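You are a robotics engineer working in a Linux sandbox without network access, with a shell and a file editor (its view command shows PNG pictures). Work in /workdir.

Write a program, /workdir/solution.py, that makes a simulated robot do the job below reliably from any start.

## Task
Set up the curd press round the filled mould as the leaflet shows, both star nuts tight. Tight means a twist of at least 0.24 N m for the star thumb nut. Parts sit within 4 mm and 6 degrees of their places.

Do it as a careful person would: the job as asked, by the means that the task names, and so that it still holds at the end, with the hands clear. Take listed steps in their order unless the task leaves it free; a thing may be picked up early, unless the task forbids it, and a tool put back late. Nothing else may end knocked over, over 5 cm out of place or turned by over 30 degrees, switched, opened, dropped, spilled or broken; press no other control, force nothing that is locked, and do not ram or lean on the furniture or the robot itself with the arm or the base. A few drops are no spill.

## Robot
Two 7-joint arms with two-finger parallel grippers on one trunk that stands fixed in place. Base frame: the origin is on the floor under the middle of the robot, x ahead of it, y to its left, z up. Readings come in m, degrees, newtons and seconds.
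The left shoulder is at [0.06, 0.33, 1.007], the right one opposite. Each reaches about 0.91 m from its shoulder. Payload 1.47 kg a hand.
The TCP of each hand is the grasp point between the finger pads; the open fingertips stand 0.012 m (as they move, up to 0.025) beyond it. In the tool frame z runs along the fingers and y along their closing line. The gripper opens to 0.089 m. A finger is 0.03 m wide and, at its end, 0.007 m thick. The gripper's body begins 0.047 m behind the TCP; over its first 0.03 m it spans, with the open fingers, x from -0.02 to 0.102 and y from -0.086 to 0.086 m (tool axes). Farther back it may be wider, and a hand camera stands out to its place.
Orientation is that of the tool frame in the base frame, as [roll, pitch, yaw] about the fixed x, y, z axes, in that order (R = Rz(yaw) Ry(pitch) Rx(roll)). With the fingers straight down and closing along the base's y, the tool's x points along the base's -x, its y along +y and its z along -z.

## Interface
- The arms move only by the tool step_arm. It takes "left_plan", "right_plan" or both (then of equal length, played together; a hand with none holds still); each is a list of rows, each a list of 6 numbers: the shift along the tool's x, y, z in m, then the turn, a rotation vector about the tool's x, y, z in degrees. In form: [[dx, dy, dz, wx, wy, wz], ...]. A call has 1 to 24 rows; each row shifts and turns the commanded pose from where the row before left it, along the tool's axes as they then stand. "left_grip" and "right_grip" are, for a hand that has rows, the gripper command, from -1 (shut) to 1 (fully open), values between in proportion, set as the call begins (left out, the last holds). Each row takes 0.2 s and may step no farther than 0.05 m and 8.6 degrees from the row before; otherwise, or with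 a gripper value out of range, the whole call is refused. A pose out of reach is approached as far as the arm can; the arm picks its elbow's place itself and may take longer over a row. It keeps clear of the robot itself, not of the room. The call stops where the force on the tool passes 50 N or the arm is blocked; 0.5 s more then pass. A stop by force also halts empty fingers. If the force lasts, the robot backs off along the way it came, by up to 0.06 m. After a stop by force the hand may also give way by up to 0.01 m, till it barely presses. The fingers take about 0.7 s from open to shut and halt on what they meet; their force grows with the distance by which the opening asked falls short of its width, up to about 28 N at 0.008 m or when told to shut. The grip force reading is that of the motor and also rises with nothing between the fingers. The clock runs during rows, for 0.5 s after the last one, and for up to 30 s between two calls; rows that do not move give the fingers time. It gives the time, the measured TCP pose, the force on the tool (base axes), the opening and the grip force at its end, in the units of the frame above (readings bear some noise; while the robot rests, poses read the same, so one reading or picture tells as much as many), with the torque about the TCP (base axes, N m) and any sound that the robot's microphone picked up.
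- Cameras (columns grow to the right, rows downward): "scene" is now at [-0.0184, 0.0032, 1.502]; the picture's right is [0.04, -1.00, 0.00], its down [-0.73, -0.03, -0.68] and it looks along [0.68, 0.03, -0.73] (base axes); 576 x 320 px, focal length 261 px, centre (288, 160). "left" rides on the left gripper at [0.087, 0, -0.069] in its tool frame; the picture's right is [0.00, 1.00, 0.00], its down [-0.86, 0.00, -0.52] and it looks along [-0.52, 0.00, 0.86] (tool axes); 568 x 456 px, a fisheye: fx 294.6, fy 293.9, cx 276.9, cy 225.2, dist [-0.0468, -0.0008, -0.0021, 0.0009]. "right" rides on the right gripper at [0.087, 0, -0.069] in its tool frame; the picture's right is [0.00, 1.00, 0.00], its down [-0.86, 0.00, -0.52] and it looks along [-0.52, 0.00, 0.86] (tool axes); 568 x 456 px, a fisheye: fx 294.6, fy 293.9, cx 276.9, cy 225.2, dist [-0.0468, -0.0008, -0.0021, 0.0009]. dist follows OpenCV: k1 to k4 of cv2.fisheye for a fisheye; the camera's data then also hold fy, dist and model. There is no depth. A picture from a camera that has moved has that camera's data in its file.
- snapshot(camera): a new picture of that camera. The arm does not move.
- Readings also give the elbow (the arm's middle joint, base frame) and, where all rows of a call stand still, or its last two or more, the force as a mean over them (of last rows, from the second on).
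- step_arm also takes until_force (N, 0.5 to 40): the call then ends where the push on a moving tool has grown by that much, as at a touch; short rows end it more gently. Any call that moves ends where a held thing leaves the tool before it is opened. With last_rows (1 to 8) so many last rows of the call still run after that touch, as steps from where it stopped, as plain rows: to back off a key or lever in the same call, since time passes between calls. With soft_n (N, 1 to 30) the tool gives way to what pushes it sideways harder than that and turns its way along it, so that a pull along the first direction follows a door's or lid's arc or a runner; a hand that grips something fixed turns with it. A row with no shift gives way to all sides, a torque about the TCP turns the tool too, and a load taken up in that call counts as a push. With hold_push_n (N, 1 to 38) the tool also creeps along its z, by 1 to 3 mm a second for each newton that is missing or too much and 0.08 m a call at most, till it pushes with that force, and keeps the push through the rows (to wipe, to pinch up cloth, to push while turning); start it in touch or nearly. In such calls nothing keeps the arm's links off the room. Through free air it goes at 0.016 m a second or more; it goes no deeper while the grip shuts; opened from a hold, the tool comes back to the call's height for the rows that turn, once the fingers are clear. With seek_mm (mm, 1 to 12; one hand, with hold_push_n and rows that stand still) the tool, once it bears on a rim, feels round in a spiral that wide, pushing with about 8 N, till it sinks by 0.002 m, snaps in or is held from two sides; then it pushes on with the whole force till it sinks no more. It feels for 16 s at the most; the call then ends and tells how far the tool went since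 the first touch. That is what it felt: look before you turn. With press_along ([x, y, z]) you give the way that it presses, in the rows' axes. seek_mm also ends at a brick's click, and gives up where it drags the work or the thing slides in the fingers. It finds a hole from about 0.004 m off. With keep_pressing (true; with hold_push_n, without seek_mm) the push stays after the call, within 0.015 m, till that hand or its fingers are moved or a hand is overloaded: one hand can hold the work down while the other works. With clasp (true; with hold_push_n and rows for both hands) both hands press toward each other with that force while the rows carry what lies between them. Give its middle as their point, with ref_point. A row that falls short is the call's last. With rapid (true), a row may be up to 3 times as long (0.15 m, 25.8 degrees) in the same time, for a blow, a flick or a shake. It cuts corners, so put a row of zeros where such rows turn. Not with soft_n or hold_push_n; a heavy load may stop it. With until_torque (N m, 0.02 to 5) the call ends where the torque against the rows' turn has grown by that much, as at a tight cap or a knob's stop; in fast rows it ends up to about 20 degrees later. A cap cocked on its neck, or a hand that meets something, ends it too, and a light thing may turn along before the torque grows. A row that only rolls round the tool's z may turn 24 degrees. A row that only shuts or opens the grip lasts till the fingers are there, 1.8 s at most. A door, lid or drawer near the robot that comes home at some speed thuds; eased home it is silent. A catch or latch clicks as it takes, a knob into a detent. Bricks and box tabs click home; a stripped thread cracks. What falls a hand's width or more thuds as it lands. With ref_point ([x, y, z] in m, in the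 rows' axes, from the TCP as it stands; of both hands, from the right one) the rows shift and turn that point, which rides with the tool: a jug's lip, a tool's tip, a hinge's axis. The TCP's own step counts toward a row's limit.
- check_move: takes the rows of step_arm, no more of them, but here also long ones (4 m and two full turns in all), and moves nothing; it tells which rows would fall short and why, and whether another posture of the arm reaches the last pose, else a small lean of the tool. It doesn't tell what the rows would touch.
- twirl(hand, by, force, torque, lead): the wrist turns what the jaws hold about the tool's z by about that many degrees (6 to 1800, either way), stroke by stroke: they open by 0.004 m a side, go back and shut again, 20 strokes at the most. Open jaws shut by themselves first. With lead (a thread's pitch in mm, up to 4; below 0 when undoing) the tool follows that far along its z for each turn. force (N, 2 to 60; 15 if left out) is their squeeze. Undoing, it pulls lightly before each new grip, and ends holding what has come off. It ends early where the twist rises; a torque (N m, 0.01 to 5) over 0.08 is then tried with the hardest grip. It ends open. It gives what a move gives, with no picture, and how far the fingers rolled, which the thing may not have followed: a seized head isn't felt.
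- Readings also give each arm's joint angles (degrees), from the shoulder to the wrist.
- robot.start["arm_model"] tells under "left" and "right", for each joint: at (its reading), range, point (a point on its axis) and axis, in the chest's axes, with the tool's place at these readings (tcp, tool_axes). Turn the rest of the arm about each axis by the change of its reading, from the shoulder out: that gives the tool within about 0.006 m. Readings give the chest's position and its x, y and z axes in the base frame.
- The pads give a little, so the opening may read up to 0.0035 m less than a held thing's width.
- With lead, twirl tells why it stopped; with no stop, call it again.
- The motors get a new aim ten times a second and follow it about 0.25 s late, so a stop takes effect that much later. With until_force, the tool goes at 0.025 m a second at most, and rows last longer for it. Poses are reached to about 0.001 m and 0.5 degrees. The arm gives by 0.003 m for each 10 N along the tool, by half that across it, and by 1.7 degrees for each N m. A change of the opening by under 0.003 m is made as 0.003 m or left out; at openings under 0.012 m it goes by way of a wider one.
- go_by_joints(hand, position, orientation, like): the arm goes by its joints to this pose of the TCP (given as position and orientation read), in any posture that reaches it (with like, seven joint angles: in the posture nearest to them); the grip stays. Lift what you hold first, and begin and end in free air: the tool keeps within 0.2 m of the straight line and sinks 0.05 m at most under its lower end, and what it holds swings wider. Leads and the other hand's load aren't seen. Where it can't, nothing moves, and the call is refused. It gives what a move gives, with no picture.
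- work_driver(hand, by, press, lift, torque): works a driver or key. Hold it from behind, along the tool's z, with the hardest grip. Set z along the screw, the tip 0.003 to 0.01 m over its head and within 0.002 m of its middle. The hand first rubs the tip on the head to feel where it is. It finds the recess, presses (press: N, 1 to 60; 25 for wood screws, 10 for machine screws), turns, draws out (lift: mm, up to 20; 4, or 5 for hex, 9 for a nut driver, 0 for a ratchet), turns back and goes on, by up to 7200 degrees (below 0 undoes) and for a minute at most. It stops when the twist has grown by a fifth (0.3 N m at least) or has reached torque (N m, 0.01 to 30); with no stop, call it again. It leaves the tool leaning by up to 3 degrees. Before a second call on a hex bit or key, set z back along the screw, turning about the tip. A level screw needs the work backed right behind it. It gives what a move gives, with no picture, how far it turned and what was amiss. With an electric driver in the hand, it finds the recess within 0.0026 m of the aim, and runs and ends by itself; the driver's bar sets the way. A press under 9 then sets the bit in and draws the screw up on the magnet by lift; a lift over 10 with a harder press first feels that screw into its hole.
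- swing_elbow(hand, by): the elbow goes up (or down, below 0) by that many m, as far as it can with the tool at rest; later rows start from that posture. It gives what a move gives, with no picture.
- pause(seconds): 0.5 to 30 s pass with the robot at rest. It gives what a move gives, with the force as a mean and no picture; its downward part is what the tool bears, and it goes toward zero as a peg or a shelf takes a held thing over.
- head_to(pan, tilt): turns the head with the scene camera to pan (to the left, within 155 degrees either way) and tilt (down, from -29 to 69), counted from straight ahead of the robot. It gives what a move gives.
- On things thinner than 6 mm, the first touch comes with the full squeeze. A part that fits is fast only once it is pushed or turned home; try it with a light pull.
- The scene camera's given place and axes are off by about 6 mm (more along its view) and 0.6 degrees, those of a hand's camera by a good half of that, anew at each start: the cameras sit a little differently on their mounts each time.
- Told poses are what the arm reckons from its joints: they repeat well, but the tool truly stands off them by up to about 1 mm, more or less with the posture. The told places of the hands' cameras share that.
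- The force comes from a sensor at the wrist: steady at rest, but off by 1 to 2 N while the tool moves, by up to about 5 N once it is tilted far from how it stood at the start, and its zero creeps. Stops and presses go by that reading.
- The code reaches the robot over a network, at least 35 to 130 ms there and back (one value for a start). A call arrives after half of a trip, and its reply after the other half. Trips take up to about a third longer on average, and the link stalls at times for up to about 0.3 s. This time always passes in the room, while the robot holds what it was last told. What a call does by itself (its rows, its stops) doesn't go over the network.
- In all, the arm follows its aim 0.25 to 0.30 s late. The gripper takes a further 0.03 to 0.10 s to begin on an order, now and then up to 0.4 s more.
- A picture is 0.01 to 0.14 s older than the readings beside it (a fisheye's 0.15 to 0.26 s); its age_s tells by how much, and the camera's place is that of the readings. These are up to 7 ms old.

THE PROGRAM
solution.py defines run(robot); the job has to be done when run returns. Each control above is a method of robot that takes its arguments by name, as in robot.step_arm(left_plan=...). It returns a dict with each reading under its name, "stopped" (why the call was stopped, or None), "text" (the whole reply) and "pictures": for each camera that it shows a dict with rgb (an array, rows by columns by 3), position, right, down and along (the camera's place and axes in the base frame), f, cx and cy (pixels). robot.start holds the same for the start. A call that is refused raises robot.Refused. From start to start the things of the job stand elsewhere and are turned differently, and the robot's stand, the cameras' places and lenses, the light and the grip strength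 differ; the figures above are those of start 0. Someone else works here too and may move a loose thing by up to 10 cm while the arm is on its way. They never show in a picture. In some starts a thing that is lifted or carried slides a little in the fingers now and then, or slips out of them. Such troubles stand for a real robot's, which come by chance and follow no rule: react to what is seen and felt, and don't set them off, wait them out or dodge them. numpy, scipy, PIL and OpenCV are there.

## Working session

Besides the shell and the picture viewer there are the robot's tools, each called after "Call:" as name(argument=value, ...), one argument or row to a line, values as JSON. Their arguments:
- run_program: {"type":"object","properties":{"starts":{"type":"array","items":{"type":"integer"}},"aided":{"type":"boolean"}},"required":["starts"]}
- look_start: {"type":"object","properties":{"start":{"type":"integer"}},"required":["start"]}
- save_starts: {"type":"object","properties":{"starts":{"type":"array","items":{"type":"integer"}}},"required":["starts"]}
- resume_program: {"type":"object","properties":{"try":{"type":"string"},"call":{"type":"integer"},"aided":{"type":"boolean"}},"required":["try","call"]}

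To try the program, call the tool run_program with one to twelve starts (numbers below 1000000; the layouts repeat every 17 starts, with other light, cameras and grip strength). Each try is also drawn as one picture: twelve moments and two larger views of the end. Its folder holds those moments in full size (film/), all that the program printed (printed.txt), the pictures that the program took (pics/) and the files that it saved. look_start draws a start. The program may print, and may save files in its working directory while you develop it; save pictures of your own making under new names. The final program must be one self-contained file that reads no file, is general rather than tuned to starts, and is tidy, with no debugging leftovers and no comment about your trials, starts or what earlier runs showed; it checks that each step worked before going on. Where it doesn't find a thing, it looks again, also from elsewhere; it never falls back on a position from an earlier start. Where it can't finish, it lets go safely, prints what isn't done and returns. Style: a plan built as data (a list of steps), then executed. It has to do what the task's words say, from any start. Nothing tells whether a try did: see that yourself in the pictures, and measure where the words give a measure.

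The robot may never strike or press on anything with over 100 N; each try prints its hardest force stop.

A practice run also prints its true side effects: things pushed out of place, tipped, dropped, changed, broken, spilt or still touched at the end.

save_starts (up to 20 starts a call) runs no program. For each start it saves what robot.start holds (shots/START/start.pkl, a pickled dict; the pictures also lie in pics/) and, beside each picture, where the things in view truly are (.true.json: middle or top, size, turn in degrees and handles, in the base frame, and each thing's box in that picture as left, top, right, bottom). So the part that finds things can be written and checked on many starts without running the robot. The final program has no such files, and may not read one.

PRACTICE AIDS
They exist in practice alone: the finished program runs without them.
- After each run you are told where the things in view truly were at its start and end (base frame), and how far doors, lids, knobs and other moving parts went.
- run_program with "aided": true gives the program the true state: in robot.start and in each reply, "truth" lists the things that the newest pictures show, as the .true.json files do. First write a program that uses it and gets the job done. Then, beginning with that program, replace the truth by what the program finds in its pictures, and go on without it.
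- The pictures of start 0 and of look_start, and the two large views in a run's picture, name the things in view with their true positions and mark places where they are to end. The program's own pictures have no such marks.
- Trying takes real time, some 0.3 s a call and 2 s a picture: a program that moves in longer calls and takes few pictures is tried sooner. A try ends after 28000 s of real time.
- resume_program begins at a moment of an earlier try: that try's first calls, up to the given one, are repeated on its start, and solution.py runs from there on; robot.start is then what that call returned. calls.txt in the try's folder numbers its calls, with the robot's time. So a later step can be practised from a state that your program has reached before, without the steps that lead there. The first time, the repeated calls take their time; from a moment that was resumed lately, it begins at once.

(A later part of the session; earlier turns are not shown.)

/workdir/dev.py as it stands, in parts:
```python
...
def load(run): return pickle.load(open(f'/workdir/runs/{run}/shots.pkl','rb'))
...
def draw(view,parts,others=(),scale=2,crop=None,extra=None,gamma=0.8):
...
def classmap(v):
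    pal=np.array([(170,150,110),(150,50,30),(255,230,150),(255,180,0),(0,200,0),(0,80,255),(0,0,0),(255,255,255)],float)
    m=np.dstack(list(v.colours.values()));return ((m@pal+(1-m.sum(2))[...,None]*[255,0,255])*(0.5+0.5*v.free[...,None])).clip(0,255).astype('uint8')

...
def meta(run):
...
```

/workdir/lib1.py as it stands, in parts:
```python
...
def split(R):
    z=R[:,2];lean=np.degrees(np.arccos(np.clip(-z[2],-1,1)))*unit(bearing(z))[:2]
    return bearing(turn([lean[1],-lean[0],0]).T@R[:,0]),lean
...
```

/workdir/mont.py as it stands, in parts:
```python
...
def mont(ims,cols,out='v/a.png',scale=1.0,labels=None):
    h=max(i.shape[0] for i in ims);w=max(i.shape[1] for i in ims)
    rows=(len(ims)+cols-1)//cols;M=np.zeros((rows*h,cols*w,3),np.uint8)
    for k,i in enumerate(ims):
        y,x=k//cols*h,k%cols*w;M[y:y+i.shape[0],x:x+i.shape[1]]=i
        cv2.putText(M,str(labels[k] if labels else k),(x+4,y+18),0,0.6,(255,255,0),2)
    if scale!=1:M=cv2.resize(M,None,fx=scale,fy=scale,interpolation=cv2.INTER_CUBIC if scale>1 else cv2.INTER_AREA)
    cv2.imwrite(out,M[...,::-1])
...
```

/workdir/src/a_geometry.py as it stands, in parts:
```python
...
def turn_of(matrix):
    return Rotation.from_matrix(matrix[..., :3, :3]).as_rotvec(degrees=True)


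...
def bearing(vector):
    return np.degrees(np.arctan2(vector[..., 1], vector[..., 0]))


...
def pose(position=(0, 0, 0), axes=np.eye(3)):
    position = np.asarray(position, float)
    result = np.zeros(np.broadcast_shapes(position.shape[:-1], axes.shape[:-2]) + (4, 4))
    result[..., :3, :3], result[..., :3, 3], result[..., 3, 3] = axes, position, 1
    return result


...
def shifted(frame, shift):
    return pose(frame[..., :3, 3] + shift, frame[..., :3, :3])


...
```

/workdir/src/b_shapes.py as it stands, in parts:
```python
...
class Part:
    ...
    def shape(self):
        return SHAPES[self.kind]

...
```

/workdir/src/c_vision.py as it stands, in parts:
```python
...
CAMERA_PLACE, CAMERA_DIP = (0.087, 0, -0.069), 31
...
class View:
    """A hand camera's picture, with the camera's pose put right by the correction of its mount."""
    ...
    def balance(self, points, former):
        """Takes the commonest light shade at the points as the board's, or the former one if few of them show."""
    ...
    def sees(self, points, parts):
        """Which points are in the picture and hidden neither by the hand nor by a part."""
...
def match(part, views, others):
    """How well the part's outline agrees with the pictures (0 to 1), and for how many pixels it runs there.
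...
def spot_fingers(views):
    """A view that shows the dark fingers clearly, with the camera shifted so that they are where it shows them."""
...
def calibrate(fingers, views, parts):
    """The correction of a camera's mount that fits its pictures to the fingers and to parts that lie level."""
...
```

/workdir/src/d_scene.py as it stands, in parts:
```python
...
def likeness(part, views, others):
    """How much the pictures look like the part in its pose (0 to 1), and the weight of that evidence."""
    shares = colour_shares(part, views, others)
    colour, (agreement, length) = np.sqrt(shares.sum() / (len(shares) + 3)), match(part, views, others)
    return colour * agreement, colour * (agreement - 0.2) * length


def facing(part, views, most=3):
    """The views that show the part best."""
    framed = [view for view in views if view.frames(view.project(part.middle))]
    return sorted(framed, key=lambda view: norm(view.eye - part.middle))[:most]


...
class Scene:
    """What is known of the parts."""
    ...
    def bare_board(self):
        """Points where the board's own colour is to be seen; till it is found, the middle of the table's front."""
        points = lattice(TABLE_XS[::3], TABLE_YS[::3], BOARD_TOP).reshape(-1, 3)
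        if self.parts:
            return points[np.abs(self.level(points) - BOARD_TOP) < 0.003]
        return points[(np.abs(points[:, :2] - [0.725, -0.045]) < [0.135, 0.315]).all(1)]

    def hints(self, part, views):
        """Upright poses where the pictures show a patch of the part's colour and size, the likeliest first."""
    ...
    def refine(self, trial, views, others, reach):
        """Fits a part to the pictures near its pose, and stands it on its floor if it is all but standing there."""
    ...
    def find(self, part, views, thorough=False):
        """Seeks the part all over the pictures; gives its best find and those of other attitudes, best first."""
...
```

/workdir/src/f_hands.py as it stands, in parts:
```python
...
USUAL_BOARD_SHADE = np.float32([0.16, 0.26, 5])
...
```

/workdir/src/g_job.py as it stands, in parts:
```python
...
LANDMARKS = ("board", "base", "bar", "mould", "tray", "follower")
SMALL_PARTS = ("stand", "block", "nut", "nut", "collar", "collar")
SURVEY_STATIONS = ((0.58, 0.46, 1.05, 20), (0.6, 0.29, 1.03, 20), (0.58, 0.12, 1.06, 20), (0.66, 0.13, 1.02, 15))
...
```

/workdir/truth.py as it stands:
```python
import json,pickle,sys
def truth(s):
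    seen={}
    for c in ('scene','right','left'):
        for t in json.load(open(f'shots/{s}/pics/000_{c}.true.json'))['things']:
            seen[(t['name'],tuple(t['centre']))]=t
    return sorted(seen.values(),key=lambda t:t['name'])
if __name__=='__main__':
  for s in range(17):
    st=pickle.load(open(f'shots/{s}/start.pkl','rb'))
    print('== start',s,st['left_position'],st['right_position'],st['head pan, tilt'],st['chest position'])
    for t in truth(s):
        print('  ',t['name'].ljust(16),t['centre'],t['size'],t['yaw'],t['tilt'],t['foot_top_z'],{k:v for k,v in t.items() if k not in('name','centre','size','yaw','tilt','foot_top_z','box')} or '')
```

Call:
run_program(
  starts=[102,104,106,109,111,113,114,116,117,118,105,107],
)

```text
start 102: the program ran to its end; ended at 1618 s after 957 calls; force stops 0; side effects: none; picture: runs/025_start102/film.png
truly, at the start (base frame, m): press base middle [0.733, 0.0, 0.854], turned -90.0 degrees; whey tray middle [0.605, 0.225, 0.769], turned -90.0 degrees; draining stand middle [0.736, 0.331, 0.772], turned 121.0 degrees; cheese mould middle [0.75, 0.198, 0.793], turned -90.0 degrees; follower disc middle [0.72, -0.305, 0.778], turned -90.0 degrees; pressure block middle [0.758, -0.411, 0.782], turned -167.0 degrees; cross bar middle [0.665, -0.228, 0.782], turned 0.0 degrees; brass collar middle [0.593, -0.01, 0.768], turned 34.0 degrees; brass collar middle [0.554, -0.284, 0.768], turned -16.0 degrees; star thumb nut middle [0.606, -0.338, 0.77], turned 175.0 degrees; star thumb nut middle [0.696, -0.413, 0.77], turned -20.0 degrees
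truly, at the end (base frame, m): press base middle [0.731, 0.0, 0.854], turned -90.0 degrees; whey tray middle [0.732, 0.001, 0.797], turned -90.0 degrees; draining stand middle [0.732, 0.0, 0.803], turned 92.0 degrees; cheese mould middle [0.732, 0.0, 0.833], turned -110.0 degrees; follower disc middle [0.732, 0.001, 0.86], turned -70.0 degrees; pressure block middle [0.731, 0.001, 0.874], turned -89.0 degrees; cross bar middle [0.731, 0.0, 0.904], turned -89.0 degrees; brass collar middle [0.731, -0.099, 0.92], turned 25.0 degrees; star thumb nut middle [0.73, 0.1, 0.936], turned 97.0 degrees; star thumb nut middle [0.731, -0.1, 0.936], turned -58.0 degrees
truly, parts that move: nutcracker lever turns from -95 (shut) to 0 (open) degrees: -95 at the start, -95 to -95 on the way, -95 at the end; cherry stoner plunger slides from 0 (shut) to 34 (open) mm: -0 at the start, -0 to -0 on the way, -0 at the end
Trying again: the stand slipped out of the fingers.
Trying again: the block slipped out of the fingers.
The press is set up and both nuts are tight.

start 104: the program ran to its end; ended at 1444 s after 914 calls; force stops 0; side effects: none; picture: runs/025_start104/film.png
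truly, at the start (base frame, m): press base middle [0.685, -0.022, 0.854], turned -179.0 degrees; whey tray middle [0.605, 0.225, 0.769], turned -90.0 degrees; draining stand middle [0.711, 0.379, 0.771], turned 48.0 degrees; cheese mould middle [0.75, 0.198, 0.793], turned -90.0 degrees; follower disc middle [0.72, -0.305, 0.778], turned -90.0 degrees; pressure block middle [0.734, -0.388, 0.782], turned -24.0 degrees; cross bar middle [0.665, -0.228, 0.782], turned 0.0 degrees; brass collar middle [0.549, -0.045, 0.768], turned -102.0 degrees; brass collar middle [0.557, -0.15, 0.768], turned 147.0 degrees; star thumb nut middle [0.595, -0.355, 0.77], turned 169.0 degrees; star thumb nut middle [0.607, -0.426, 0.761], turned 32.0 degrees
truly, at the end (base frame, m): press base middle [0.685, -0.022, 0.854], turned -179.0 degrees; whey tray middle [0.686, -0.021, 0.797], turned -179.0 degrees; draining stand middle [0.687, -0.021, 0.803], turned 30.0 degrees; cheese mould middle [0.687, -0.022, 0.833], turned -108.0 degrees; follower disc middle [0.686, -0.023, 0.86], turned -67.0 degrees; pressure block middle [0.685, -0.023, 0.874], turned 6.0 degrees; cross bar middle [0.686, -0.022, 0.904], turned 2.0 degrees; brass collar middle [0.585, -0.025, 0.92], turned -99.0 degrees; brass collar middle [0.785, -0.02, 0.92], turned 126.0 degrees; star thumb nut middle [0.785, -0.02, 0.936], turned 146.0 degrees; star thumb nut middle [0.585, -0.024, 0.936], turned -55.0 degrees
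truly, parts that move: nutcracker lever turns from -95 (shut) to 0 (open) degrees: -95 at the start, -95 to -95 on the way, -95 at the end
Trying again: the nut slipped out of the fingers.
The press is set up and both nuts are tight.

start 106: the program ran to its end; ended at 1617 s after 1013 calls; force stops 0; side effects: none; picture: runs/025_start106/film.png
truly, at the start (base frame, m): press base middle [0.688, 0.053, 0.854], turned -1.0 degrees; whey tray middle [0.583, 0.238, 0.769], turned 83.0 degrees; draining stand middle [0.735, 0.32, 0.772], turned -90.0 degrees; cheese mould middle [0.75, 0.198, 0.793], turned -90.0 degrees; follower disc middle [0.72, -0.305, 0.778], turned -90.0 degrees; pressure block middle [0.736, -0.383, 0.782], turned -69.0 degrees; cross bar middle [0.665, -0.228, 0.782], turned 0.0 degrees; brass collar middle [0.543, -0.172, 0.768], turned 38.0 degrees; brass collar middle [0.588, -0.167, 0.768], turned -124.0 degrees; star thumb nut middle [0.654, -0.406, 0.77], turned 64.0 degrees; star thumb nut middle [0.593, -0.402, 0.77], turned 100.0 degrees
truly, at the end (base frame, m): press base middle [0.688, 0.051, 0.854], turned -2.0 degrees; whey tray middle [0.687, 0.05, 0.797], turned -2.0 degrees; draining stand middle [0.687, 0.048, 0.803], turned -123.0 degrees; cheese mould middle [0.688, 0.049, 0.833], turned -99.0 degrees; follower disc middle [0.687, 0.049, 0.86], turned -58.0 degrees; pressure block middle [0.686, 0.05, 0.874], turned -31.0 degrees; cross bar middle [0.687, 0.051, 0.904], turned -2.0 degrees; star thumb nut middle [0.588, 0.053, 0.936], turned 0.0 degrees; star thumb nut middle [0.788, 0.048, 0.936], turned -20.0 degrees
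truly, parts that move: nutcracker lever turns from -95 (shut) to 0 (open) degrees: -95 at the start, -95 to -95 on the way, -95 at the end
Trying again: the mould slipped out of the fingers.
Trying again: the nut slipped out of the fingers.
The press is set up and both nuts are tight.

start 109: the program ran to its end; ended at 1484 s after 832 calls; force stops 0; side effects: none; picture: runs/025_start109/film.png
truly, at the start (base frame, m): press base middle [0.693, -0.037, 0.854], turned -122.0 degrees; whey tray middle [0.605, 0.225, 0.769], turned -90.0 degrees; draining stand middle [0.803, 0.381, 0.771], turned 128.0 degrees; cheese mould middle [0.75, 0.198, 0.793], turned -90.0 degrees; follower disc middle [0.751, -0.312, 0.778], turned -16.0 degrees; pressure block middle [0.741, -0.407, 0.782], turned -170.0 degrees; cross bar middle [0.665, -0.228, 0.782], turned 0.0 degrees; brass collar middle [0.553, -0.318, 0.768], turned 17.0 degrees; brass collar middle [0.576, -0.427, 0.761], turned -6.0 degrees; star thumb nut middle [0.693, -0.424, 0.765], turned -20.0 degrees; star thumb nut middle [0.632, -0.34, 0.77], turned 28.0 degrees
truly, at the end (base frame, m): press base middle [0.693, -0.036, 0.854], turned -120.0 degrees; whey tray middle [0.693, -0.037, 0.797], turned -121.0 degrees; draining stand middle [0.694, -0.035, 0.803], turned 81.0 degrees; cheese mould middle [0.694, -0.035, 0.833], turned -110.0 degrees; follower disc middle [0.695, -0.035, 0.86], turned 13.0 degrees; pressure block middle [0.696, -0.035, 0.874], turned -142.0 degrees; cross bar middle [0.693, -0.035, 0.904], turned 60.0 degrees; star thumb nut middle [0.643, -0.122, 0.936], turned -95.0 degrees; star thumb nut middle [0.742, 0.051, 0.936], turned 29.0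 degrees
truly, parts that move: nutcracker lever turns from -95 (shut) to 0 (open) degrees: -95 at the start, -95 to -95 on the way, -95 at the end
Trying again: the stand slipped out of the fingers.
The press is set up and both nuts are tight.

start 111: the program ran to its end; ended at 1964 s after 1188 calls; force stops 0; side effects: none; picture: runs/025_start111/film.png
truly, at the start (base frame, m): press base middle [0.67, -0.081, 0.854], turned -14.0 degrees; whey tray middle [0.575, 0.183, 0.769], turned -1.0 degrees; draining stand middle [0.728, 0.21, 0.772], turned 5.0 degrees; cheese mould middle [0.75, 0.098, 0.793], turned -90.0 degrees; follower disc middle [0.72, -0.405, 0.778], turned -90.0 degrees; pressure block middle [0.67, -0.554, 0.771], turned 172.0 degrees; cross bar middle [0.665, -0.328, 0.782], turned 0.0 degrees; brass collar middle [0.61, -0.247, 0.768], turned -105.0 degrees; brass collar middle [0.55, -0.392, 0.768], turned 2.0 degrees; star thumb nut middle [0.597, -0.456, 0.77], turned 117.0 degrees; star thumb nut middle [0.744, -0.481, 0.77], turned -152.0 degrees; dairy board middle [0.7, -0.12, 0.761], turned -90.0 degrees
truly, at the end (base frame, m): press base middle [0.67, -0.086, 0.854], turned -16.0 degrees; whey tray middle [0.671, -0.085, 0.797], turned -16.0 degrees; draining stand middle [0.67, -0.084, 0.803], turned -40.0 degrees; cheese mould middle [0.671, -0.084, 0.833], turned -105.0 degrees; follower disc middle [0.672, -0.084, 0.86], turned -66.0 degrees; pressure block middle [0.672, -0.085, 0.874], turned -53.0 degrees; cross bar middle [0.671, -0.085, 0.904], turned -16.0 degrees; brass collar middle [0.766, -0.112, 0.92], turned 37.0 degrees; star thumb nut middle [0.574, -0.059, 0.936],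 turned 62.0 degrees; star thumb nut middle [0.767, -0.112, 0.936], turned 47.0 degrees
truly, parts that move: cherry stoner plunger slides from 0 (shut) to 34 (open) mm: -0 at the start, -0 to -0 on the way, -0 at the end; nutcracker lever turns from -95 (shut) to 0 (open) degrees: -95 at the start, -95 to -95 on the way, -95 at the end
Trying again: the fingers met something on their way to the block.
Trying again: the block would not go home.
Trying again: the block would not go home.
Trying again: the collar slipped out of the fingers.
The press is set up and both nuts are tight.

start 113: the program ran to its end; ended at 1458 s after 853 calls; force stops 0; side effects: none; picture: runs/025_start113/film.png
truly, at the start (base frame, m): press base middle [0.64, -0.053, 0.854], turned -95.0 degrees; whey tray middle [0.605, 0.175, 0.769], turned -90.0 degrees; draining stand middle [0.718, 0.289, 0.772], turned -179.0 degrees; cheese mould middle [0.75, 0.148, 0.793], turned -90.0 degrees; follower disc middle [0.72, -0.355, 0.778], turned -90.0 degrees; pressure block middle [0.761, -0.508, 0.771], turned -178.0 degrees; cross bar middle [0.665, -0.278, 0.782], turned 0.0 degrees; brass collar middle [0.572, -0.228, 0.768], turned -29.0 degrees; brass collar middle [0.667, -0.22, 0.768], turned -120.0 degrees; star thumb nut middle [0.625, -0.416, 0.77], turned -1.0 degrees; star thumb nut middle [0.628, -0.476, 0.761], turned -60.0 degrees; dairy board middle [0.7, -0.07, 0.761], turned -90.0 degrees
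truly, at the end (base frame, m): press base middle [0.645, -0.05, 0.854], turned -97.0 degrees; whey tray middle [0.645, -0.049, 0.797], turned -97.0 degrees; draining stand middle [0.645, -0.051, 0.803], turned 144.0 degrees; cheese mould middle [0.645, -0.05, 0.833], turned -107.0 degrees; follower disc middle [0.646, -0.049, 0.86], turned -67.0 degrees; pressure block middle [0.646, -0.049, 0.874], turned -104.0 degrees; cross bar middle [0.645, -0.049, 0.904], turned 83.0 degrees; brass collar middle [0.633, -0.149, 0.92], turned -32.0 degrees; brass collar middle [0.657, 0.05, 0.92], turned -107.0 degrees; star thumb nut middle [0.657, 0.049, 0.936], turned -16.0 degrees; star thumb nut middle [0.632, -0.149, 0.936], turned -140.0 degrees
truly, parts that move: cherry stoner plunger slides from 0 (shut) to 34 (open) mm: -0 at the start, -0 to -0 on the way, -0 at the end; nutcracker lever turns from -95 (shut) to 0 (open) degrees: -95 at the start, -95 to -95 on the way, -95 at the end
Trying again: the stand slipped out of the fingers.
Trying again: the bar slipped out of the fingers.
The press is set up and both nuts are tight.

start 114: the program ran to its end; ended at 1794 s after 1098 calls; force stops 0; side effects: none; picture: runs/025_start114/film.png
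truly, at the start (base frame, m): press base middle [0.617, -0.061, 0.854], turned -97.0 degrees; whey tray middle [0.605, 0.225, 0.769], turned -90.0 degrees; draining stand middle [0.73, 0.384, 0.77], turned 176.0 degrees; cheese mould middle [0.717, 0.144, 0.793], turned 27.0 degrees; follower disc middle [0.72, -0.305, 0.778], turned -90.0 degrees; pressure block middle [0.734, -0.395, 0.782], turned 118.0 degrees; cross bar middle [0.665, -0.228, 0.782], turned 0.0 degrees; brass collar middle [0.563, -0.428, 0.759], turned 179.0 degrees; brass collar middle [0.564, -0.371, 0.768], turned -91.0 degrees; star thumb nut middle [0.63, -0.3, 0.77], turned -90.0 degrees; star thumb nut middle [0.591, -0.358, 0.77], turned -177.0 degrees; dairy board middle [0.7, -0.02, 0.761], turned -90.0 degrees
truly, at the end (base frame, m): press base middle [0.617, -0.061, 0.854], turned -97.0 degrees; whey tray middle [0.616, -0.062, 0.797], turned -97.0 degrees; draining stand middle [0.615, -0.064, 0.804], turned 134.0 degrees; cheese mould middle [0.614, -0.065, 0.833], turned 39.0 degrees; follower disc middle [0.615, -0.064, 0.861], turned 6.0 degrees; pressure block middle [0.616, -0.063, 0.875], turned 172.0 degrees; cross bar middle [0.617, -0.061, 0.906], turned 84.0 degrees; brass collar middle [0.563, -0.428, 0.759], turned 179.0 degrees; brass collar middle [0.629, 0.038, 0.915], turned -58.0 degrees; star thumb nut middle [0.63, -0.3, 0.77], turned -90.0 degrees; star thumb nut middle [0.591, -0.358, 0.77], turned -177.0 degrees
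truly, parts that move: nutcracker lever turns from -95 (shut) to 0 (open) degrees: -95 at the start, -95 to -95 on the way, -95 at the end
Trying again: the block would not go home.
Trying again: the bar would not go home.
Trying again: the collar can't be taken as it lies.
Trying again: the collar can't be taken as it lies.
Trying again: the collar can't be taken as it lies.
Trying again: the collar can't be taken as it lies.
Trying again: the collar can't be taken as it lies.
Trying again: the collar can't be taken as it lies.
Trying again: the collar can't be taken as it lies.
Trying again: the collar can't be taken as it lies.
Trying again: the collar can't be taken as it lies.
Giving up: the collar can't be taken as it lies. Not done: put a collar on the second rod; put a star nut on the first rod; put a star nut on the second rod; tighten both nuts.

start 116: the program ran to its end; ended at 1272 s after 768 calls; force stops 0; side effects: none; picture: runs/025_start116/film.png
truly, at the start (base frame, m): press base middle [0.637, 0.033, 0.854], turned -175.0 degrees; whey tray middle [0.605, 0.275, 0.769], turned -90.0 degrees; draining stand middle [0.728, 0.42, 0.772], turned 141.0 degrees; cheese mould middle [0.718, 0.239, 0.793], turned 165.0 degrees; follower disc middle [0.72, -0.255, 0.778], turned -90.0 degrees; pressure block middle [0.72, -0.363, 0.782], turned 16.0 degrees; cross bar middle [0.665, -0.178, 0.782], turned 0.0 degrees; brass collar middle [0.587, -0.116, 0.768], turned -82.0 degrees; brass collar middle [0.722, -0.13, 0.768], turned -104.0 degrees; star thumb nut middle [0.63, -0.25, 0.77], turned -90.0 degrees; star thumb nut middle [0.648, -0.364, 0.77], turned 145.0 degrees
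truly, at the end (base frame, m): press base middle [0.634, 0.036, 0.854], turned -173.0 degrees; whey tray middle [0.634, 0.036, 0.797], turned -174.0 degrees; draining stand middle [0.634, 0.035, 0.803], turned 107.0 degrees; cheese mould middle [0.633, 0.036, 0.833], turned 152.0 degrees; follower disc middle [0.633, 0.036, 0.86], turned -65.0 degrees; cross bar middle [0.634, 0.036, 0.904], turned 7.0 degrees; star thumb nut middle [0.733, 0.048, 0.936], turned -157.0 degrees; star thumb nut middle [0.535, 0.024, 0.936], turned 15.0 degrees
truly, parts that move: nutcracker lever turns from -95 (shut) to 0 (open) degrees: -95 at the start, -95 to -95 on the way, -95 at the end
The press is set up and both nuts are tight.

start 117: the program ran to its end; ended at 1378 s after 806 calls; force stops 0; side effects: none; picture: runs/025_start117/film.png
truly, at the start (base frame, m): press base middle [0.685, -0.006, 0.854], turned 94.0 degrees; whey tray middle [0.605, 0.225, 0.769], turned -90.0 degrees; draining stand middle [0.668, 0.382, 0.771], turned 97.0 degrees; cheese mould middle [0.716, 0.212, 0.793], turned -68.0 degrees; follower disc middle [0.72, -0.305, 0.778], turned -90.0 degrees; pressure block middle [0.753, -0.394, 0.782], turned 23.0 degrees; cross bar middle [0.665, -0.228, 0.782], turned 0.0 degrees; brass collar middle [0.544, -0.409, 0.768], turned 59.0 degrees; brass collar middle [0.615, -0.186, 0.768], turned 150.0 degrees; star thumb nut middle [0.625, -0.335, 0.77], turned -180.0 degrees; star thumb nut middle [0.642, -0.4, 0.77], turned -13.0 degrees
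truly, at the end (base frame, m): press base middle [0.686, -0.004, 0.854], turned 93.0 degrees; whey tray middle [0.686, -0.003, 0.797], turned -87.0 degrees; draining stand middle [0.687, -0.004, 0.803], turned 58.0 degrees; cheese mould middle [0.687, -0.005, 0.833], turned -85.0 degrees; follower disc middle [0.687, -0.004, 0.86], turned -67.0 degrees; pressure block middle [0.688, -0.003, 0.874], turned 55.0 degrees; cross bar middle [0.686, -0.003, 0.904], turned -87.0 degrees; brass collar middle [0.691, -0.103, 0.92], turned 82.0 degrees; brass collar middle [0.681, 0.097, 0.92], turned 177.0 degrees; star thumb nut middle [0.68, 0.096, 0.936], turned 102.0 degrees; star thumb nut middle [0.691, -0.104, 0.936], turned -145.0 degrees
truly, parts that move: nutcracker lever turns from -95 (shut) to 0 (open) degrees: -95 at the start, -95 to -95 on the way, -95 at the end
The press is set up and both nuts are tight.

start 118: the program ran to its end; ended at 1471 s after 868 calls; force stops 0; side effects: none; picture: runs/025_start118/film.png
truly, at the start (base frame, m): press base middle [0.733, -0.1, 0.854], turned -90.0 degrees; whey tray middle [0.605, 0.125, 0.769], turned -90.0 degrees; draining stand middle [0.717, 0.231, 0.772], turned -1.0 degrees; cheese mould middle [0.709, 0.082, 0.793], turned 93.0 degrees; follower disc middle [0.72, -0.405, 0.778], turned -90.0 degrees; pressure block middle [0.714, -0.492, 0.782], turned -40.0 degrees; cross bar middle [0.665, -0.328, 0.782], turned 0.0 degrees; brass collar middle [0.551, -0.497, 0.768], turned -129.0 degrees; brass collar middle [0.612, -0.259, 0.768], turned -125.0 degrees; star thumb nut middle [0.778, -0.462, 0.77], turned 173.0 degrees; star thumb nut middle [0.568, -0.434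, 0.77], turned 73.0 degrees; dairy board middle [0.7, -0.12, 0.761], turned -90.0 degrees
truly, at the end (base frame, m): press base middle [0.728, -0.101, 0.854], turned -91.0 degrees; whey tray middle [0.729, -0.101, 0.797], turned -91.0 degrees; draining stand middle [0.731, -0.102, 0.803], turned -11.0 degrees; cheese mould middle [0.731, -0.1, 0.833], turned 73.0 degrees; follower disc middle [0.73, -0.1, 0.86], turned -60.0 degrees; pressure block middle [0.73, -0.099, 0.874], turned -10.0 degrees; cross bar middle [0.729, -0.101, 0.904], turned -91.0 degrees; brass collar middle [0.73, -0.001, 0.92], turned -111.0 degrees; star thumb nut middle [0.727, -0.201, 0.936], turned 41.0 degrees; star thumb nut middle [0.73, -0.001, 0.936], turned 51.0 degrees
truly, parts that move: cherry stoner plunger slides from 0 (shut) to 34 (open) mm: -0 at the start, -0 to -0 on the way, -0 at the end; nutcracker lever turns from -95 (shut) to 0 (open) degrees: -95 at the start, -95 to -95 on the way, -95 at the end
Trying again: the stand is no longer where it was.
The press is set up and both nuts are tight.

start 105: the program ran to its end; ended at 388 s after 288 calls; force stops 0; side effects: none; picture: runs/025_start105/film.png
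truly, at the start (base frame, m): press base middle [0.719, -0.045, 0.854], turned -114.0 degrees; whey tray middle [0.597, 0.343, 0.769], turned 2.0 degrees; draining stand middle [0.774, 0.381, 0.771], turned -12.0 degrees; cheese mould middle [0.678, 0.169, 0.793], turned -1.0 degrees; follower disc middle [0.72, -0.305, 0.778], turned -90.0 degrees; pressure block middle [0.606, -0.431, 0.777], turned 144.0 degrees; cross bar middle [0.665, -0.228, 0.782], turned 0.0 degrees; brass collar middle [0.545, -0.164, 0.768], turned -98.0 degrees; brass collar middle [0.545, -0.311, 0.768], turned -134.0 degrees; star thumb nut middle [0.63, -0.3, 0.77], turned -90.0 degrees; star thumb nut middle [0.741, -0.395, 0.77], turned 28.0 degrees
truly, at the end (base frame, m): press base middle [0.719, -0.045, 0.854], turned -114.0 degrees; whey tray middle [0.597, 0.343, 0.769], turned 2.0 degrees; draining stand middle [0.774, 0.381, 0.771], turned -12.0 degrees; cheese mould middle [0.678, 0.169, 0.793], turned -1.0 degrees; follower disc middle [0.72, -0.305, 0.778], turned -90.0 degrees; pressure block middle [0.606, -0.431, 0.777], turned 144.0 degrees; cross bar middle [0.665, -0.228, 0.782], turned 0.0 degrees; brass collar middle [0.545, -0.164, 0.768], turned -98.0 degrees; brass collar middle [0.545, -0.311, 0.768], turned -134.0 degrees; star thumb nut middle [0.63, -0.3, 0.77], turned -90.0 degrees; star thumb nut middle [0.741, -0.395, 0.77], turned 28.0 degrees
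Trying again: the base was not found.
Trying again: the base was not found.
Trying again: the base was not found.
Trying again: the base was not found.
Trying again: the base was not found.
Trying again: the base was not found.
Trying again: the base was not found.
Trying again: the base was not found.
Trying again: the base was not found.
Giving up: the base was not found. Not done: find the parts; put the tray between the base's pins; put the draining stand in the tray; put the mould in the stand; put the follower on the curd; put the block over the follower's knob; put the cross bar over the rods; put a collar on the first rod; put a collar on the second rod; put a star nut on the first rod; put a star nut on the second rod; tighten both nuts.

start 107: the program ran to its end; ended at 1536 s after 1012 calls; force stops 0; side effects: none; picture: runs/025_start107/film.png
truly, at the start (base frame, m): press base middle [0.713, -0.019, 0.854], turned -179.0 degrees; whey tray middle [0.605, 0.175, 0.769], turned -90.0 degrees; draining stand middle [0.687, 0.332, 0.771], turned 56.0 degrees; cheese mould middle [0.716, 0.174, 0.793], turned -170.0 degrees; follower disc middle [0.72, -0.355, 0.778], turned -90.0 degrees; pressure block middle [0.692, -0.46, 0.782], turned 158.0 degrees; cross bar middle [0.665, -0.278, 0.782], turned 0.0 degrees; brass collar middle [0.579, -0.177, 0.768], turned 154.0 degrees; brass collar middle [0.662, -0.234, 0.768], turned 174.0 degrees; star thumb nut middle [0.63, -0.35, 0.77], turned -90.0 degrees; star thumb nut middle [0.759, -0.452, 0.77], turned -136.0 degrees
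truly, at the end (base frame, m): press base middle [0.716, -0.015, 0.854], turned -179.0 degrees; whey tray middle [0.716, -0.014, 0.797], turned -179.0 degrees; draining stand middle [0.716, -0.014, 0.803], turned 27.0 degrees; cheese mould middle [0.716, -0.015, 0.833], turned -180.0 degrees; follower disc middle [0.717, -0.016, 0.86], turned -58.0 degrees; pressure block middle [0.716, -0.017, 0.874], turned -161.0 degrees; cross bar middle [0.716, -0.016, 0.904], turned 1.0 degrees; brass collar middle [0.617, -0.018, 0.92], turned 163.0 degrees; brass collar middle [0.817, -0.014, 0.92], turned -145.0 degrees; star thumb nut middle [0.816, -0.013, 0.936], turned -66.0 degrees; star thumb nut middle [0.616, -0.017, 0.936], turned 66.0 degrees
truly, parts that move: cherry stoner plunger slides from 0 (shut) to 34 (open) mm: -0 at the start, -0 to -0 on the way, -0 at the end; nutcracker lever turns from -95 (shut) to 0 (open) degrees: -95 at the start, -95 to -95 on the way, -95 at the end
Trying again: the block was not found.
The press is set up and both nuts are tight.
```

```bash
cd /workdir && ls runs/025_start105 runs/025_start105/pics | head -40; ls runs/025_start114; ls runs/025_start114/pics | wc -l; cat dev.py; cat mont.py; head -30 runs/025_start105/calls.txt
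```

```text
runs/025_start105:
calls.txt
film
film.png
pics
printed.txt
solution.py

runs/025_start105/pics:
000_left.json
000_left.png
000_right.json
000_right.png
000_scene.json
000_scene.png
012_left.json
012_left.png
016_left.json
016_left.png
019_left.json
019_left.png
023_left.json
023_left.png
029_right.json
029_right.png
033_right.json
033_right.png
036_right.json
036_right.png
040_right.json
040_right.png
050_right.json
050_right.png
054_right.json
054_right.png
057_right.json
057_right.png
061_right.json
061_right.png
067_left.json
calls.txt
film
film.png
pics
printed.txt
solution.py
422
import glob,pickle,time,sys
exec(''.join(open(f).read() for f in sorted(glob.glob('/workdir/src/*.py'))))
from mont import mont
from truth import truth
np.set_printoptions(precision=4,suppress=True,linewidth=170)
KIND={'press base':'base','whey tray':'tray','draining stand':'stand','cheese mould':'mould','follower disc':'follower','pressure block':'block','cross bar':'bar','brass collar':'collar','star thumb nut':'nut'}
def tool_of(rd,h): return pose(rd[h+'_position'],Rotation.from_euler('xyz',rd[h+'_orientation'],degrees=True).as_matrix())
def mkview(s,mount=None,sc=None):
    tag,h,pic,rd=s;v=View(pic,tool_of(rd,h),rd[h+'_opening'],pose() if mount is None else mount);v.h=h;v.tag=tag;v.rgb=pic['rgb'];v.balance((sc or Scene()).bare_board(),np.float32([.16,.26,5]));return v
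def load(run): return pickle.load(open(f'/workdir/runs/{run}/shots.pkl','rb'))
def survey(s): return load(f'007_start{s}' if s<9 else f'008_start{s}')
def calibrated(s,joint=True,cache={}):
    import os
    S=survey(s);f=f'/workdir/cal/{s}_{joint}.pkl'
    if os.path.exists(f): M=pickle.load(open(f,'rb'))
    else:
        M={};V=[mkview(x) for x in S];F={}
        for h in('right','left'): vs=[v for v in V if v.h==h];F[h]=spot_fingers(vs);M[h]=(calibrate(F[h],vs,[]),0)
        if joint:
            P=[p for p in true_parts(s) if p.kind=='board' or p.true['tilt']<2]
            for p in P: vs=facing(p,V);sweep(p,vs,P,0.006,spins(p.shape));fit([p],vs,P,LEVEL)
            for h in F: M[h]=(calibrate(F[h],[v for v in V if v.h==h],[p for p in P if p.kind in CAL]),0)
        os.makedirs('/workdir/cal',exist_ok=True);pickle.dump(M,open(f,'wb'))
    return [mkview(x,M[x[1]][0]) for x in S],M
CAL=('board','base','bar','mould','tray','follower')
def true_parts(s):
    out=[]
    for t in truth(s):
        if t['name'] in KIND:
            k=KIND[t['name']];p=Part(k,upright([*t['centre'][:2],0.773 if k=='bar' else 0.761],t['yaw']));p.true=t;out.append(p)
    bar=[p for p in out if p.kind=='bar'][0]
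    return [Part('board',upright([bar.pose[0,3]+0.035,bar.pose[1,3]+0.208,0.75]))]+out
def draw(view,parts,others=(),scale=2,crop=None,extra=None,gamma=0.8):
    im=cv2.resize((255*(view.rgb/255.)**gamma).astype('uint8'),None,fx=scale,fy=scale,interpolation=cv2.INTER_CUBIC)
    P=[view.project(view.outline(p,others)[0]) for p in parts]+([view.project(extra)] if extra is not None else [])
    for px in P:
        for u in px: cv2.circle(im,tuple(int(c) for c in (u+0.5)*scale-0.5+0.5),1,(255,0,255),-1)
    if crop:
        c=view.project(parts[0].middle) if crop[0] is None else np.array(crop[0]);r=crop[1]
        im=cv2.getRectSubPix(im,(int(2*r*scale),int(2*r*scale)),tuple(float(int(x)) for x in c*scale))
    return im

def classmap(v):
    pal=np.array([(170,150,110),(150,50,30),(255,230,150),(255,180,0),(0,200,0),(0,80,255),(0,0,0),(255,255,255)],float)
    m=np.dstack(list(v.colours.values()));return ((m@pal+(1-m.sum(2))[...,None]*[255,0,255])*(0.5+0.5*v.free[...,None])).clip(0,255).astype('uint8')

def resid(view,part,others):
    """mean outward residual (mm) of each ring of the part"""
    out=[]
    for n,pr in enumerate(part.shape.prisms):
        for e in pr.edges:
            if e=='S': continue
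            P,T=pr.outline(pr.wall if e in 'tb' else 0,pr.top if e in 'Tt' else pr.bottom)
            P,T=carry(part.pose,P),T@part.pose[:3,:3].T;ok=view.sees(P,[part,*screens(part,view.eye,others)])
            if ok.sum()<4: continue
            P,T=P[ok],T[ok];px,nr,L,fl=view.trace(P,T);miss,w=view.nearest_edges(px,nr,3)
            o=np.cross(T,part.pose[:3,2]);o/=norm(o,axis=1,keepdims=True);g=np.einsum('ni,nij,nj->n',o,fl,nr)*1e-3
            out.append(f'{n}{e}:{(w*g*miss).sum()/(w*g*g).sum():+.2f}({w.mean():.1f})')
    return ' '.join(out)

def meta(run):
    M=pickle.load(open(f'/workdir/runs/{run}/meta.pkl','rb'))
    F=sorted((f for f in glob.glob(f'/workdir/runs/{run}/pics/*.png') if '/000_' not in f),key=lambda f:int(f.split('/')[-1].split('_')[0]))
    for m,f in zip(M,F[:len(M)] if run=="022_start9" else F[-len(M):]): m['file']=f
    if int(run[:3])<=21:
        for side in ('left','right'):
            S=[m for m in M if m['side']==side and m['caller']=='overview'][:4]
            if not S: continue
            d=np.mean([np.array([m['pic'][k] for k in('right','down','along')])@(m['pic']['position']-carry(m['tool'],CAMERA_PLACE)) for m in S],0)
            for m in M:
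                if m['side']==side: m['mount']=pose(d)@m['mount']
    return M
def mview(m,mount=None):
    f=m['file']
    pic=dict(m['pic'],rgb=cv2.imread(f)[...,::-1].copy())
    v=View(pic,m['tool'],m['opening'],m['mount'] if mount is None else mount);v.board_shade=m['shade'];v.rgb=pic['rgb'];v.h=m['side'];v.m=m;return v
def mscene(m):
    sc=Scene();sc.parts=[Part(*p) for p in m['parts']];return sc
def tmid(m,p):
    T=[t for t in m['truth'] or [] if KIND.get(t['name'])==p.kind]
    return min(T,key=lambda t:norm(t['centre']-p.middle)) if T else None
import pickle,cv2,numpy as np,sys
def mont(ims,cols,out='v/a.png',scale=1.0,labels=None):
    h=max(i.shape[0] for i in ims);w=max(i.shape[1] for i in ims)
    rows=(len(ims)+cols-1)//cols;M=np.zeros((rows*h,cols*w,3),np.uint8)
    for k,i in enumerate(ims):
        y,x=k//cols*h,k%cols*w;M[y:y+i.shape[0],x:x+i.shape[1]]=i
        cv2.putText(M,str(labels[k] if labels else k),(x+4,y+18),0,0.6,(255,255,0),2)
    if scale!=1:M=cv2.resize(M,None,fx=scale,fy=scale,interpolation=cv2.INTER_CUBIC if scale>1 else cv2.INTER_AREA)
    cv2.imwrite(out,M[...,::-1])
if __name__=='__main__':
    S=pickle.load(open(sys.argv[1]+'/shots.pkl','rb'))
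    idx=eval(sys.argv[2]);idx=list(idx)
    mont([S[i][2]['rgb'] for i in idx],int(sys.argv[3]),sys.argv[4] if len(sys.argv)>4 else 'v/a.png',float(sys.argv[5]) if len(sys.argv)>5 else 1,[f'{i} {S[i][0]}' for i in idx])
1 0.8 s step_arm
2 3.6 s step_arm
3 6.6 s go_by_joints
4 7.4 s step_arm
5 10.2 s step_arm
6 13.1 s go_by_joints
7 13.9 s step_arm
8 15.7 s step_arm
9 16.7 s pause
10 16.8 s snapshot
11 18.4 s step_arm
12 19.5 s pause
13 19.5 s snapshot
14 21.2 s step_arm
15 22.2 s pause
16 22.3 s snapshot
17 23.7 s step_arm
18 24.8 s pause
19 24.8 s snapshot
20 28.1 s step_arm
21 28.9 s step_arm
22 30.7 s step_arm
23 31.7 s pause
24 31.8 s snapshot
25 33.4 s step_arm
26 34.5 s pause
27 34.5 s snapshot
28 36.2 s step_arm
29 37.2 s pause
30 37.3 s snapshot
```

View /workdir/runs/025_start114/film.png

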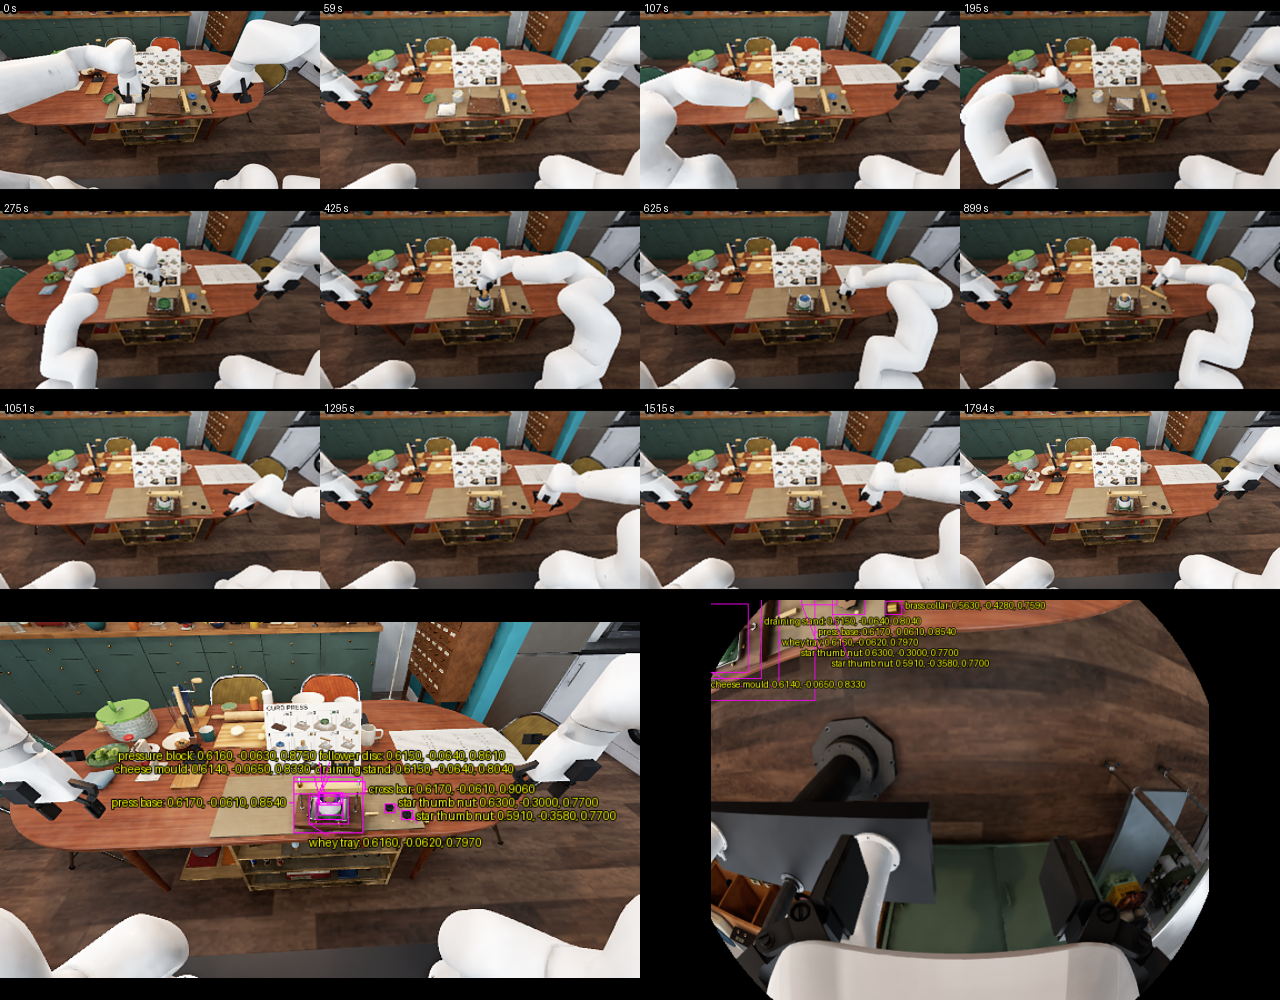

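```bash
cd /workdir && cat runs/025_start105/pics/012_left.json; echo; cat runs/025_start105/pics/000_left.json; echo; python3 - <<'E'
import glob,cv2
from mont import mont
F=sorted(f for f in glob.glob('runs/025_start105/pics/*.png') if '/000_' not in f)[:8]
mont([cv2.imread(f)[...,::-1] for f in F],4,'v/a.png',0.75,[f.split('/')[-1] for f in F])
E
```

```text
{"position": [0.6385, 0.4293, 1.1436], "right": [-0.0019, -1.0, 0.0003], "down": [-0.9803, 0.0019, 0.1973], "along": [-0.1973, 0.0001, -0.9803], "f": 294.6, "cx": 276.9, "cy": 225.2, "fy": 293.9, "dist": [-0.0468, -0.0008, -0.0021, 0.0009], "model": "fisheye", "age_s": 0.257}
{"position": [0.2936, 0.0938, 1.1416], "right": [-0.0004, 1.0, 0.0012], "down": [0.8556, -0.0003, 0.5176], "along": [0.5176, 0.0013, -0.8556], "f": 294.6, "cx": 276.9, "cy": 225.2, "fy": 293.9, "dist": [-0.0468, -0.0008, -0.0021, 0.0009], "model": "fisheye", "age_s": 0.247}
```

View /workdir/v/a.png

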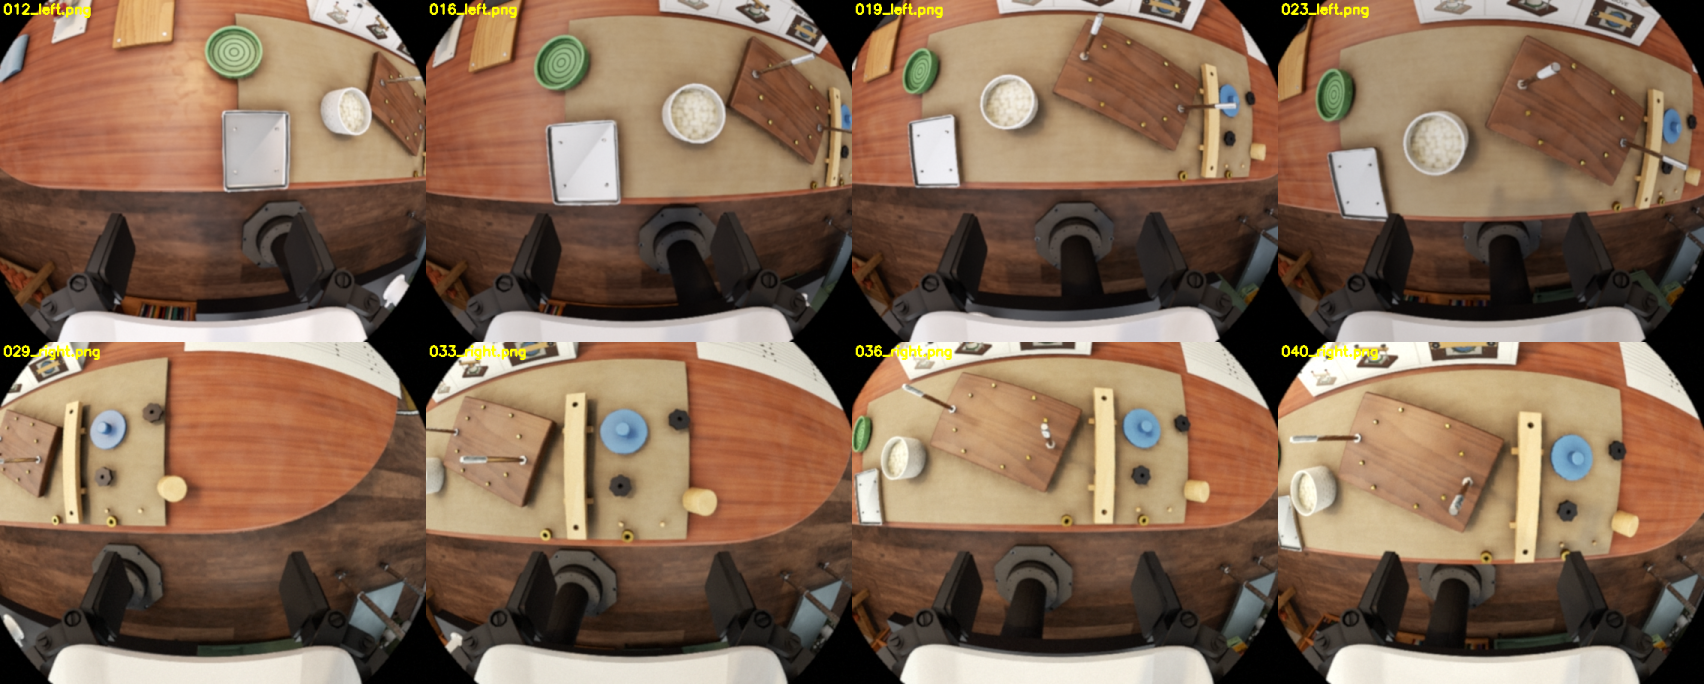

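```bash
cd /workdir && cat >> dev.py <<'E'

import json
CAMAX=np.array([[0,1,0],[-np.cos(np.radians(31)),0,-np.sin(np.radians(31))],[-np.sin(np.radians(31)),0,np.cos(np.radians(31))]]).T
def rawpics(run):
    """pictures of a run without meta.pkl: (number, side, picture, tool)"""
    F=sorted((f for f in glob.glob(f'/workdir/runs/{run}/pics/*.png') if '/000_' not in f),key=lambda f:int(f.split('/')[-1].split('_')[0]))
    out=[]
    for f in F:
        j=json.load(open(f[:-3]+'json'));n,side=f.split('/')[-1][:-4].split('_')
        u,_,v=np.linalg.svd(np.array([j['right'],j['down'],j['along']]).T);R=u@v@CAMAX.T
        out.append([int(n),side,dict(j,file=f),pose(j['position']-R@CAMERA_PLACE,R)])
    for side,o in(('left',1),('right',-1)):
        S=[x for x in out if x[1]==side]
        d=np.mean([np.array([x,y*o-.03,z])-s[3][:3,3] for s,(x,y,z,t) in zip(S,SURVEY_STATIONS)],0)
        for s in S: s[3]=shifted(s[3],d)
    return out
def rawview(r,mount=None,opening=.089,sc=None,shade=None):
    n,side,j,tool=r;pic=dict(j,rgb=cv2.imread(j['file'])[...,::-1].copy())
    v=View(pic,tool,opening,pose() if mount is None else mount);v.h=side;v.rgb=pic['rgb'];v.n=n
    sc=sc or Scene();p=sc.bare_board();v.balance(p[v.sees(p,sc.parts[1:])],USUAL_BOARD_SHADE if shade is None else shade);return v
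def rawsurvey(R,verbose=True):
    V=[];sh={}
    for r in R: V.append(rawview(r,shade=sh.get(r[1])));sh[r[1]]=V[-1].board_shade
    sc=Scene();views={h:[v for v in V if v.h==h] for h in('left','right')};fing={h:spot_fingers(views[h]) for h in views};M={}
    for kinds in (LANDMARKS,SMALL_PARTS):
        for h in views: M[h]=calibrate(fing[h],views[h],sc.parts)
        for k in kinds:
            p=Part(k,None);f=sc.find(p,V)
            if not f:
                print(k,'NOT FOUND');return sc,V,M
            p.pose=f[0].pose;sc.parts.append(p)
            if verbose: print(k,p.middle,round(p.tilt),round(bearing(p.pose[:3,0]),1),round(f[0].likeness,2),round(f[0].evidence))
    return sc,V,M
E
cat > q.py <<'E'
from dev import *
R=rawpics('025_start105')
sc,V,M=rawsurvey(R[:8])
for h in M: print(h,M[h][:3,3],turn_of(M[h]))
print([v.board_shade for v in V])
p=Part('base',None)
for st in itertools.islice(sc.hints(p,V),4):
    t=Part('base',st);print('hint',t.middle,bearing(st[:3,0]));sh=facing(t,V);sc.refine(t,sh,sc.parts,0.008+p.shape.height/10);print('  ',t.middle,bearing(t.pose[:3,0]),likeness(t,sh,sc.parts),match(t,sh,sc.parts))
mont([draw(v,sc.parts,sc.parts,1) for v in V[2:4]+V[6:]]+[classmap(v) for v in V[2:4]+V[6:]],4,'v/a.png',.75)
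E
OMP_NUM_THREADS=1 python3 q.py
```

```text
board [ 0.7001 -0.0184  0.7615] 0 -0.4 0.47 1193
base NOT FOUND
left [-0.0006 -0.0018  0.0002] [-0.0358 -0.0318  0.7682]
right [ 0.0021 -0.0001 -0.0011] [-0.0351  0.0397  0.3374]
[array([0.1439, 0.2479, 5.106 ], dtype=float32), array([0.1523, 0.2537, 5.0111], dtype=float32), array([0.1448, 0.2433, 5.0822], dtype=float32), array([0.1476, 0.2447, 4.957 ], dtype=float32), array([0.1145, 0.2496, 5.2189], dtype=float32), array([0.118 , 0.2549, 5.1506], dtype=float32), array([0.1135, 0.2485, 5.197 ], dtype=float32), array([0.1088, 0.2423, 5.2361], dtype=float32)]
hint [ 0.7   -0.085  0.854] 92.0
   [ 0.674  -0.0861  0.854 ] 90.3829642999525 (np.float64(0.10801040514242946), np.float64(-222.38065776273453)) (np.float64(0.12034124675537688), np.float64(3110.372596764209))
hint [0.8675 0.345  0.854 ] 72.0
   [0.8882 0.3324 0.854 ] 73.71377272132143 (np.float64(0.04003346365610024), np.float64(-38.99302023967868)) (np.float64(0.05011066027710438), np.float64(325.629008920591))
hint [ 0.84   -0.4125  0.854 ] 52.0
   [ 0.8454 -0.3992  0.854 ] 54.275749794121516 (np.float64(0.04489055415316907), np.float64(-224.90983721756768)) (np.float64(0.052283825727048136), np.float64(1773.3431911371044))
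hint [ 0.5325 -0.41    0.854 ] 100.0
   [ 0.5379 -0.3964  0.854 ] 97.17608357371687 (np.float64(0.01758218058387339), np.float64(-379.61342425336494)) (np.float64(0.02126390853959038), np.float64(2568.6188454627963))
```

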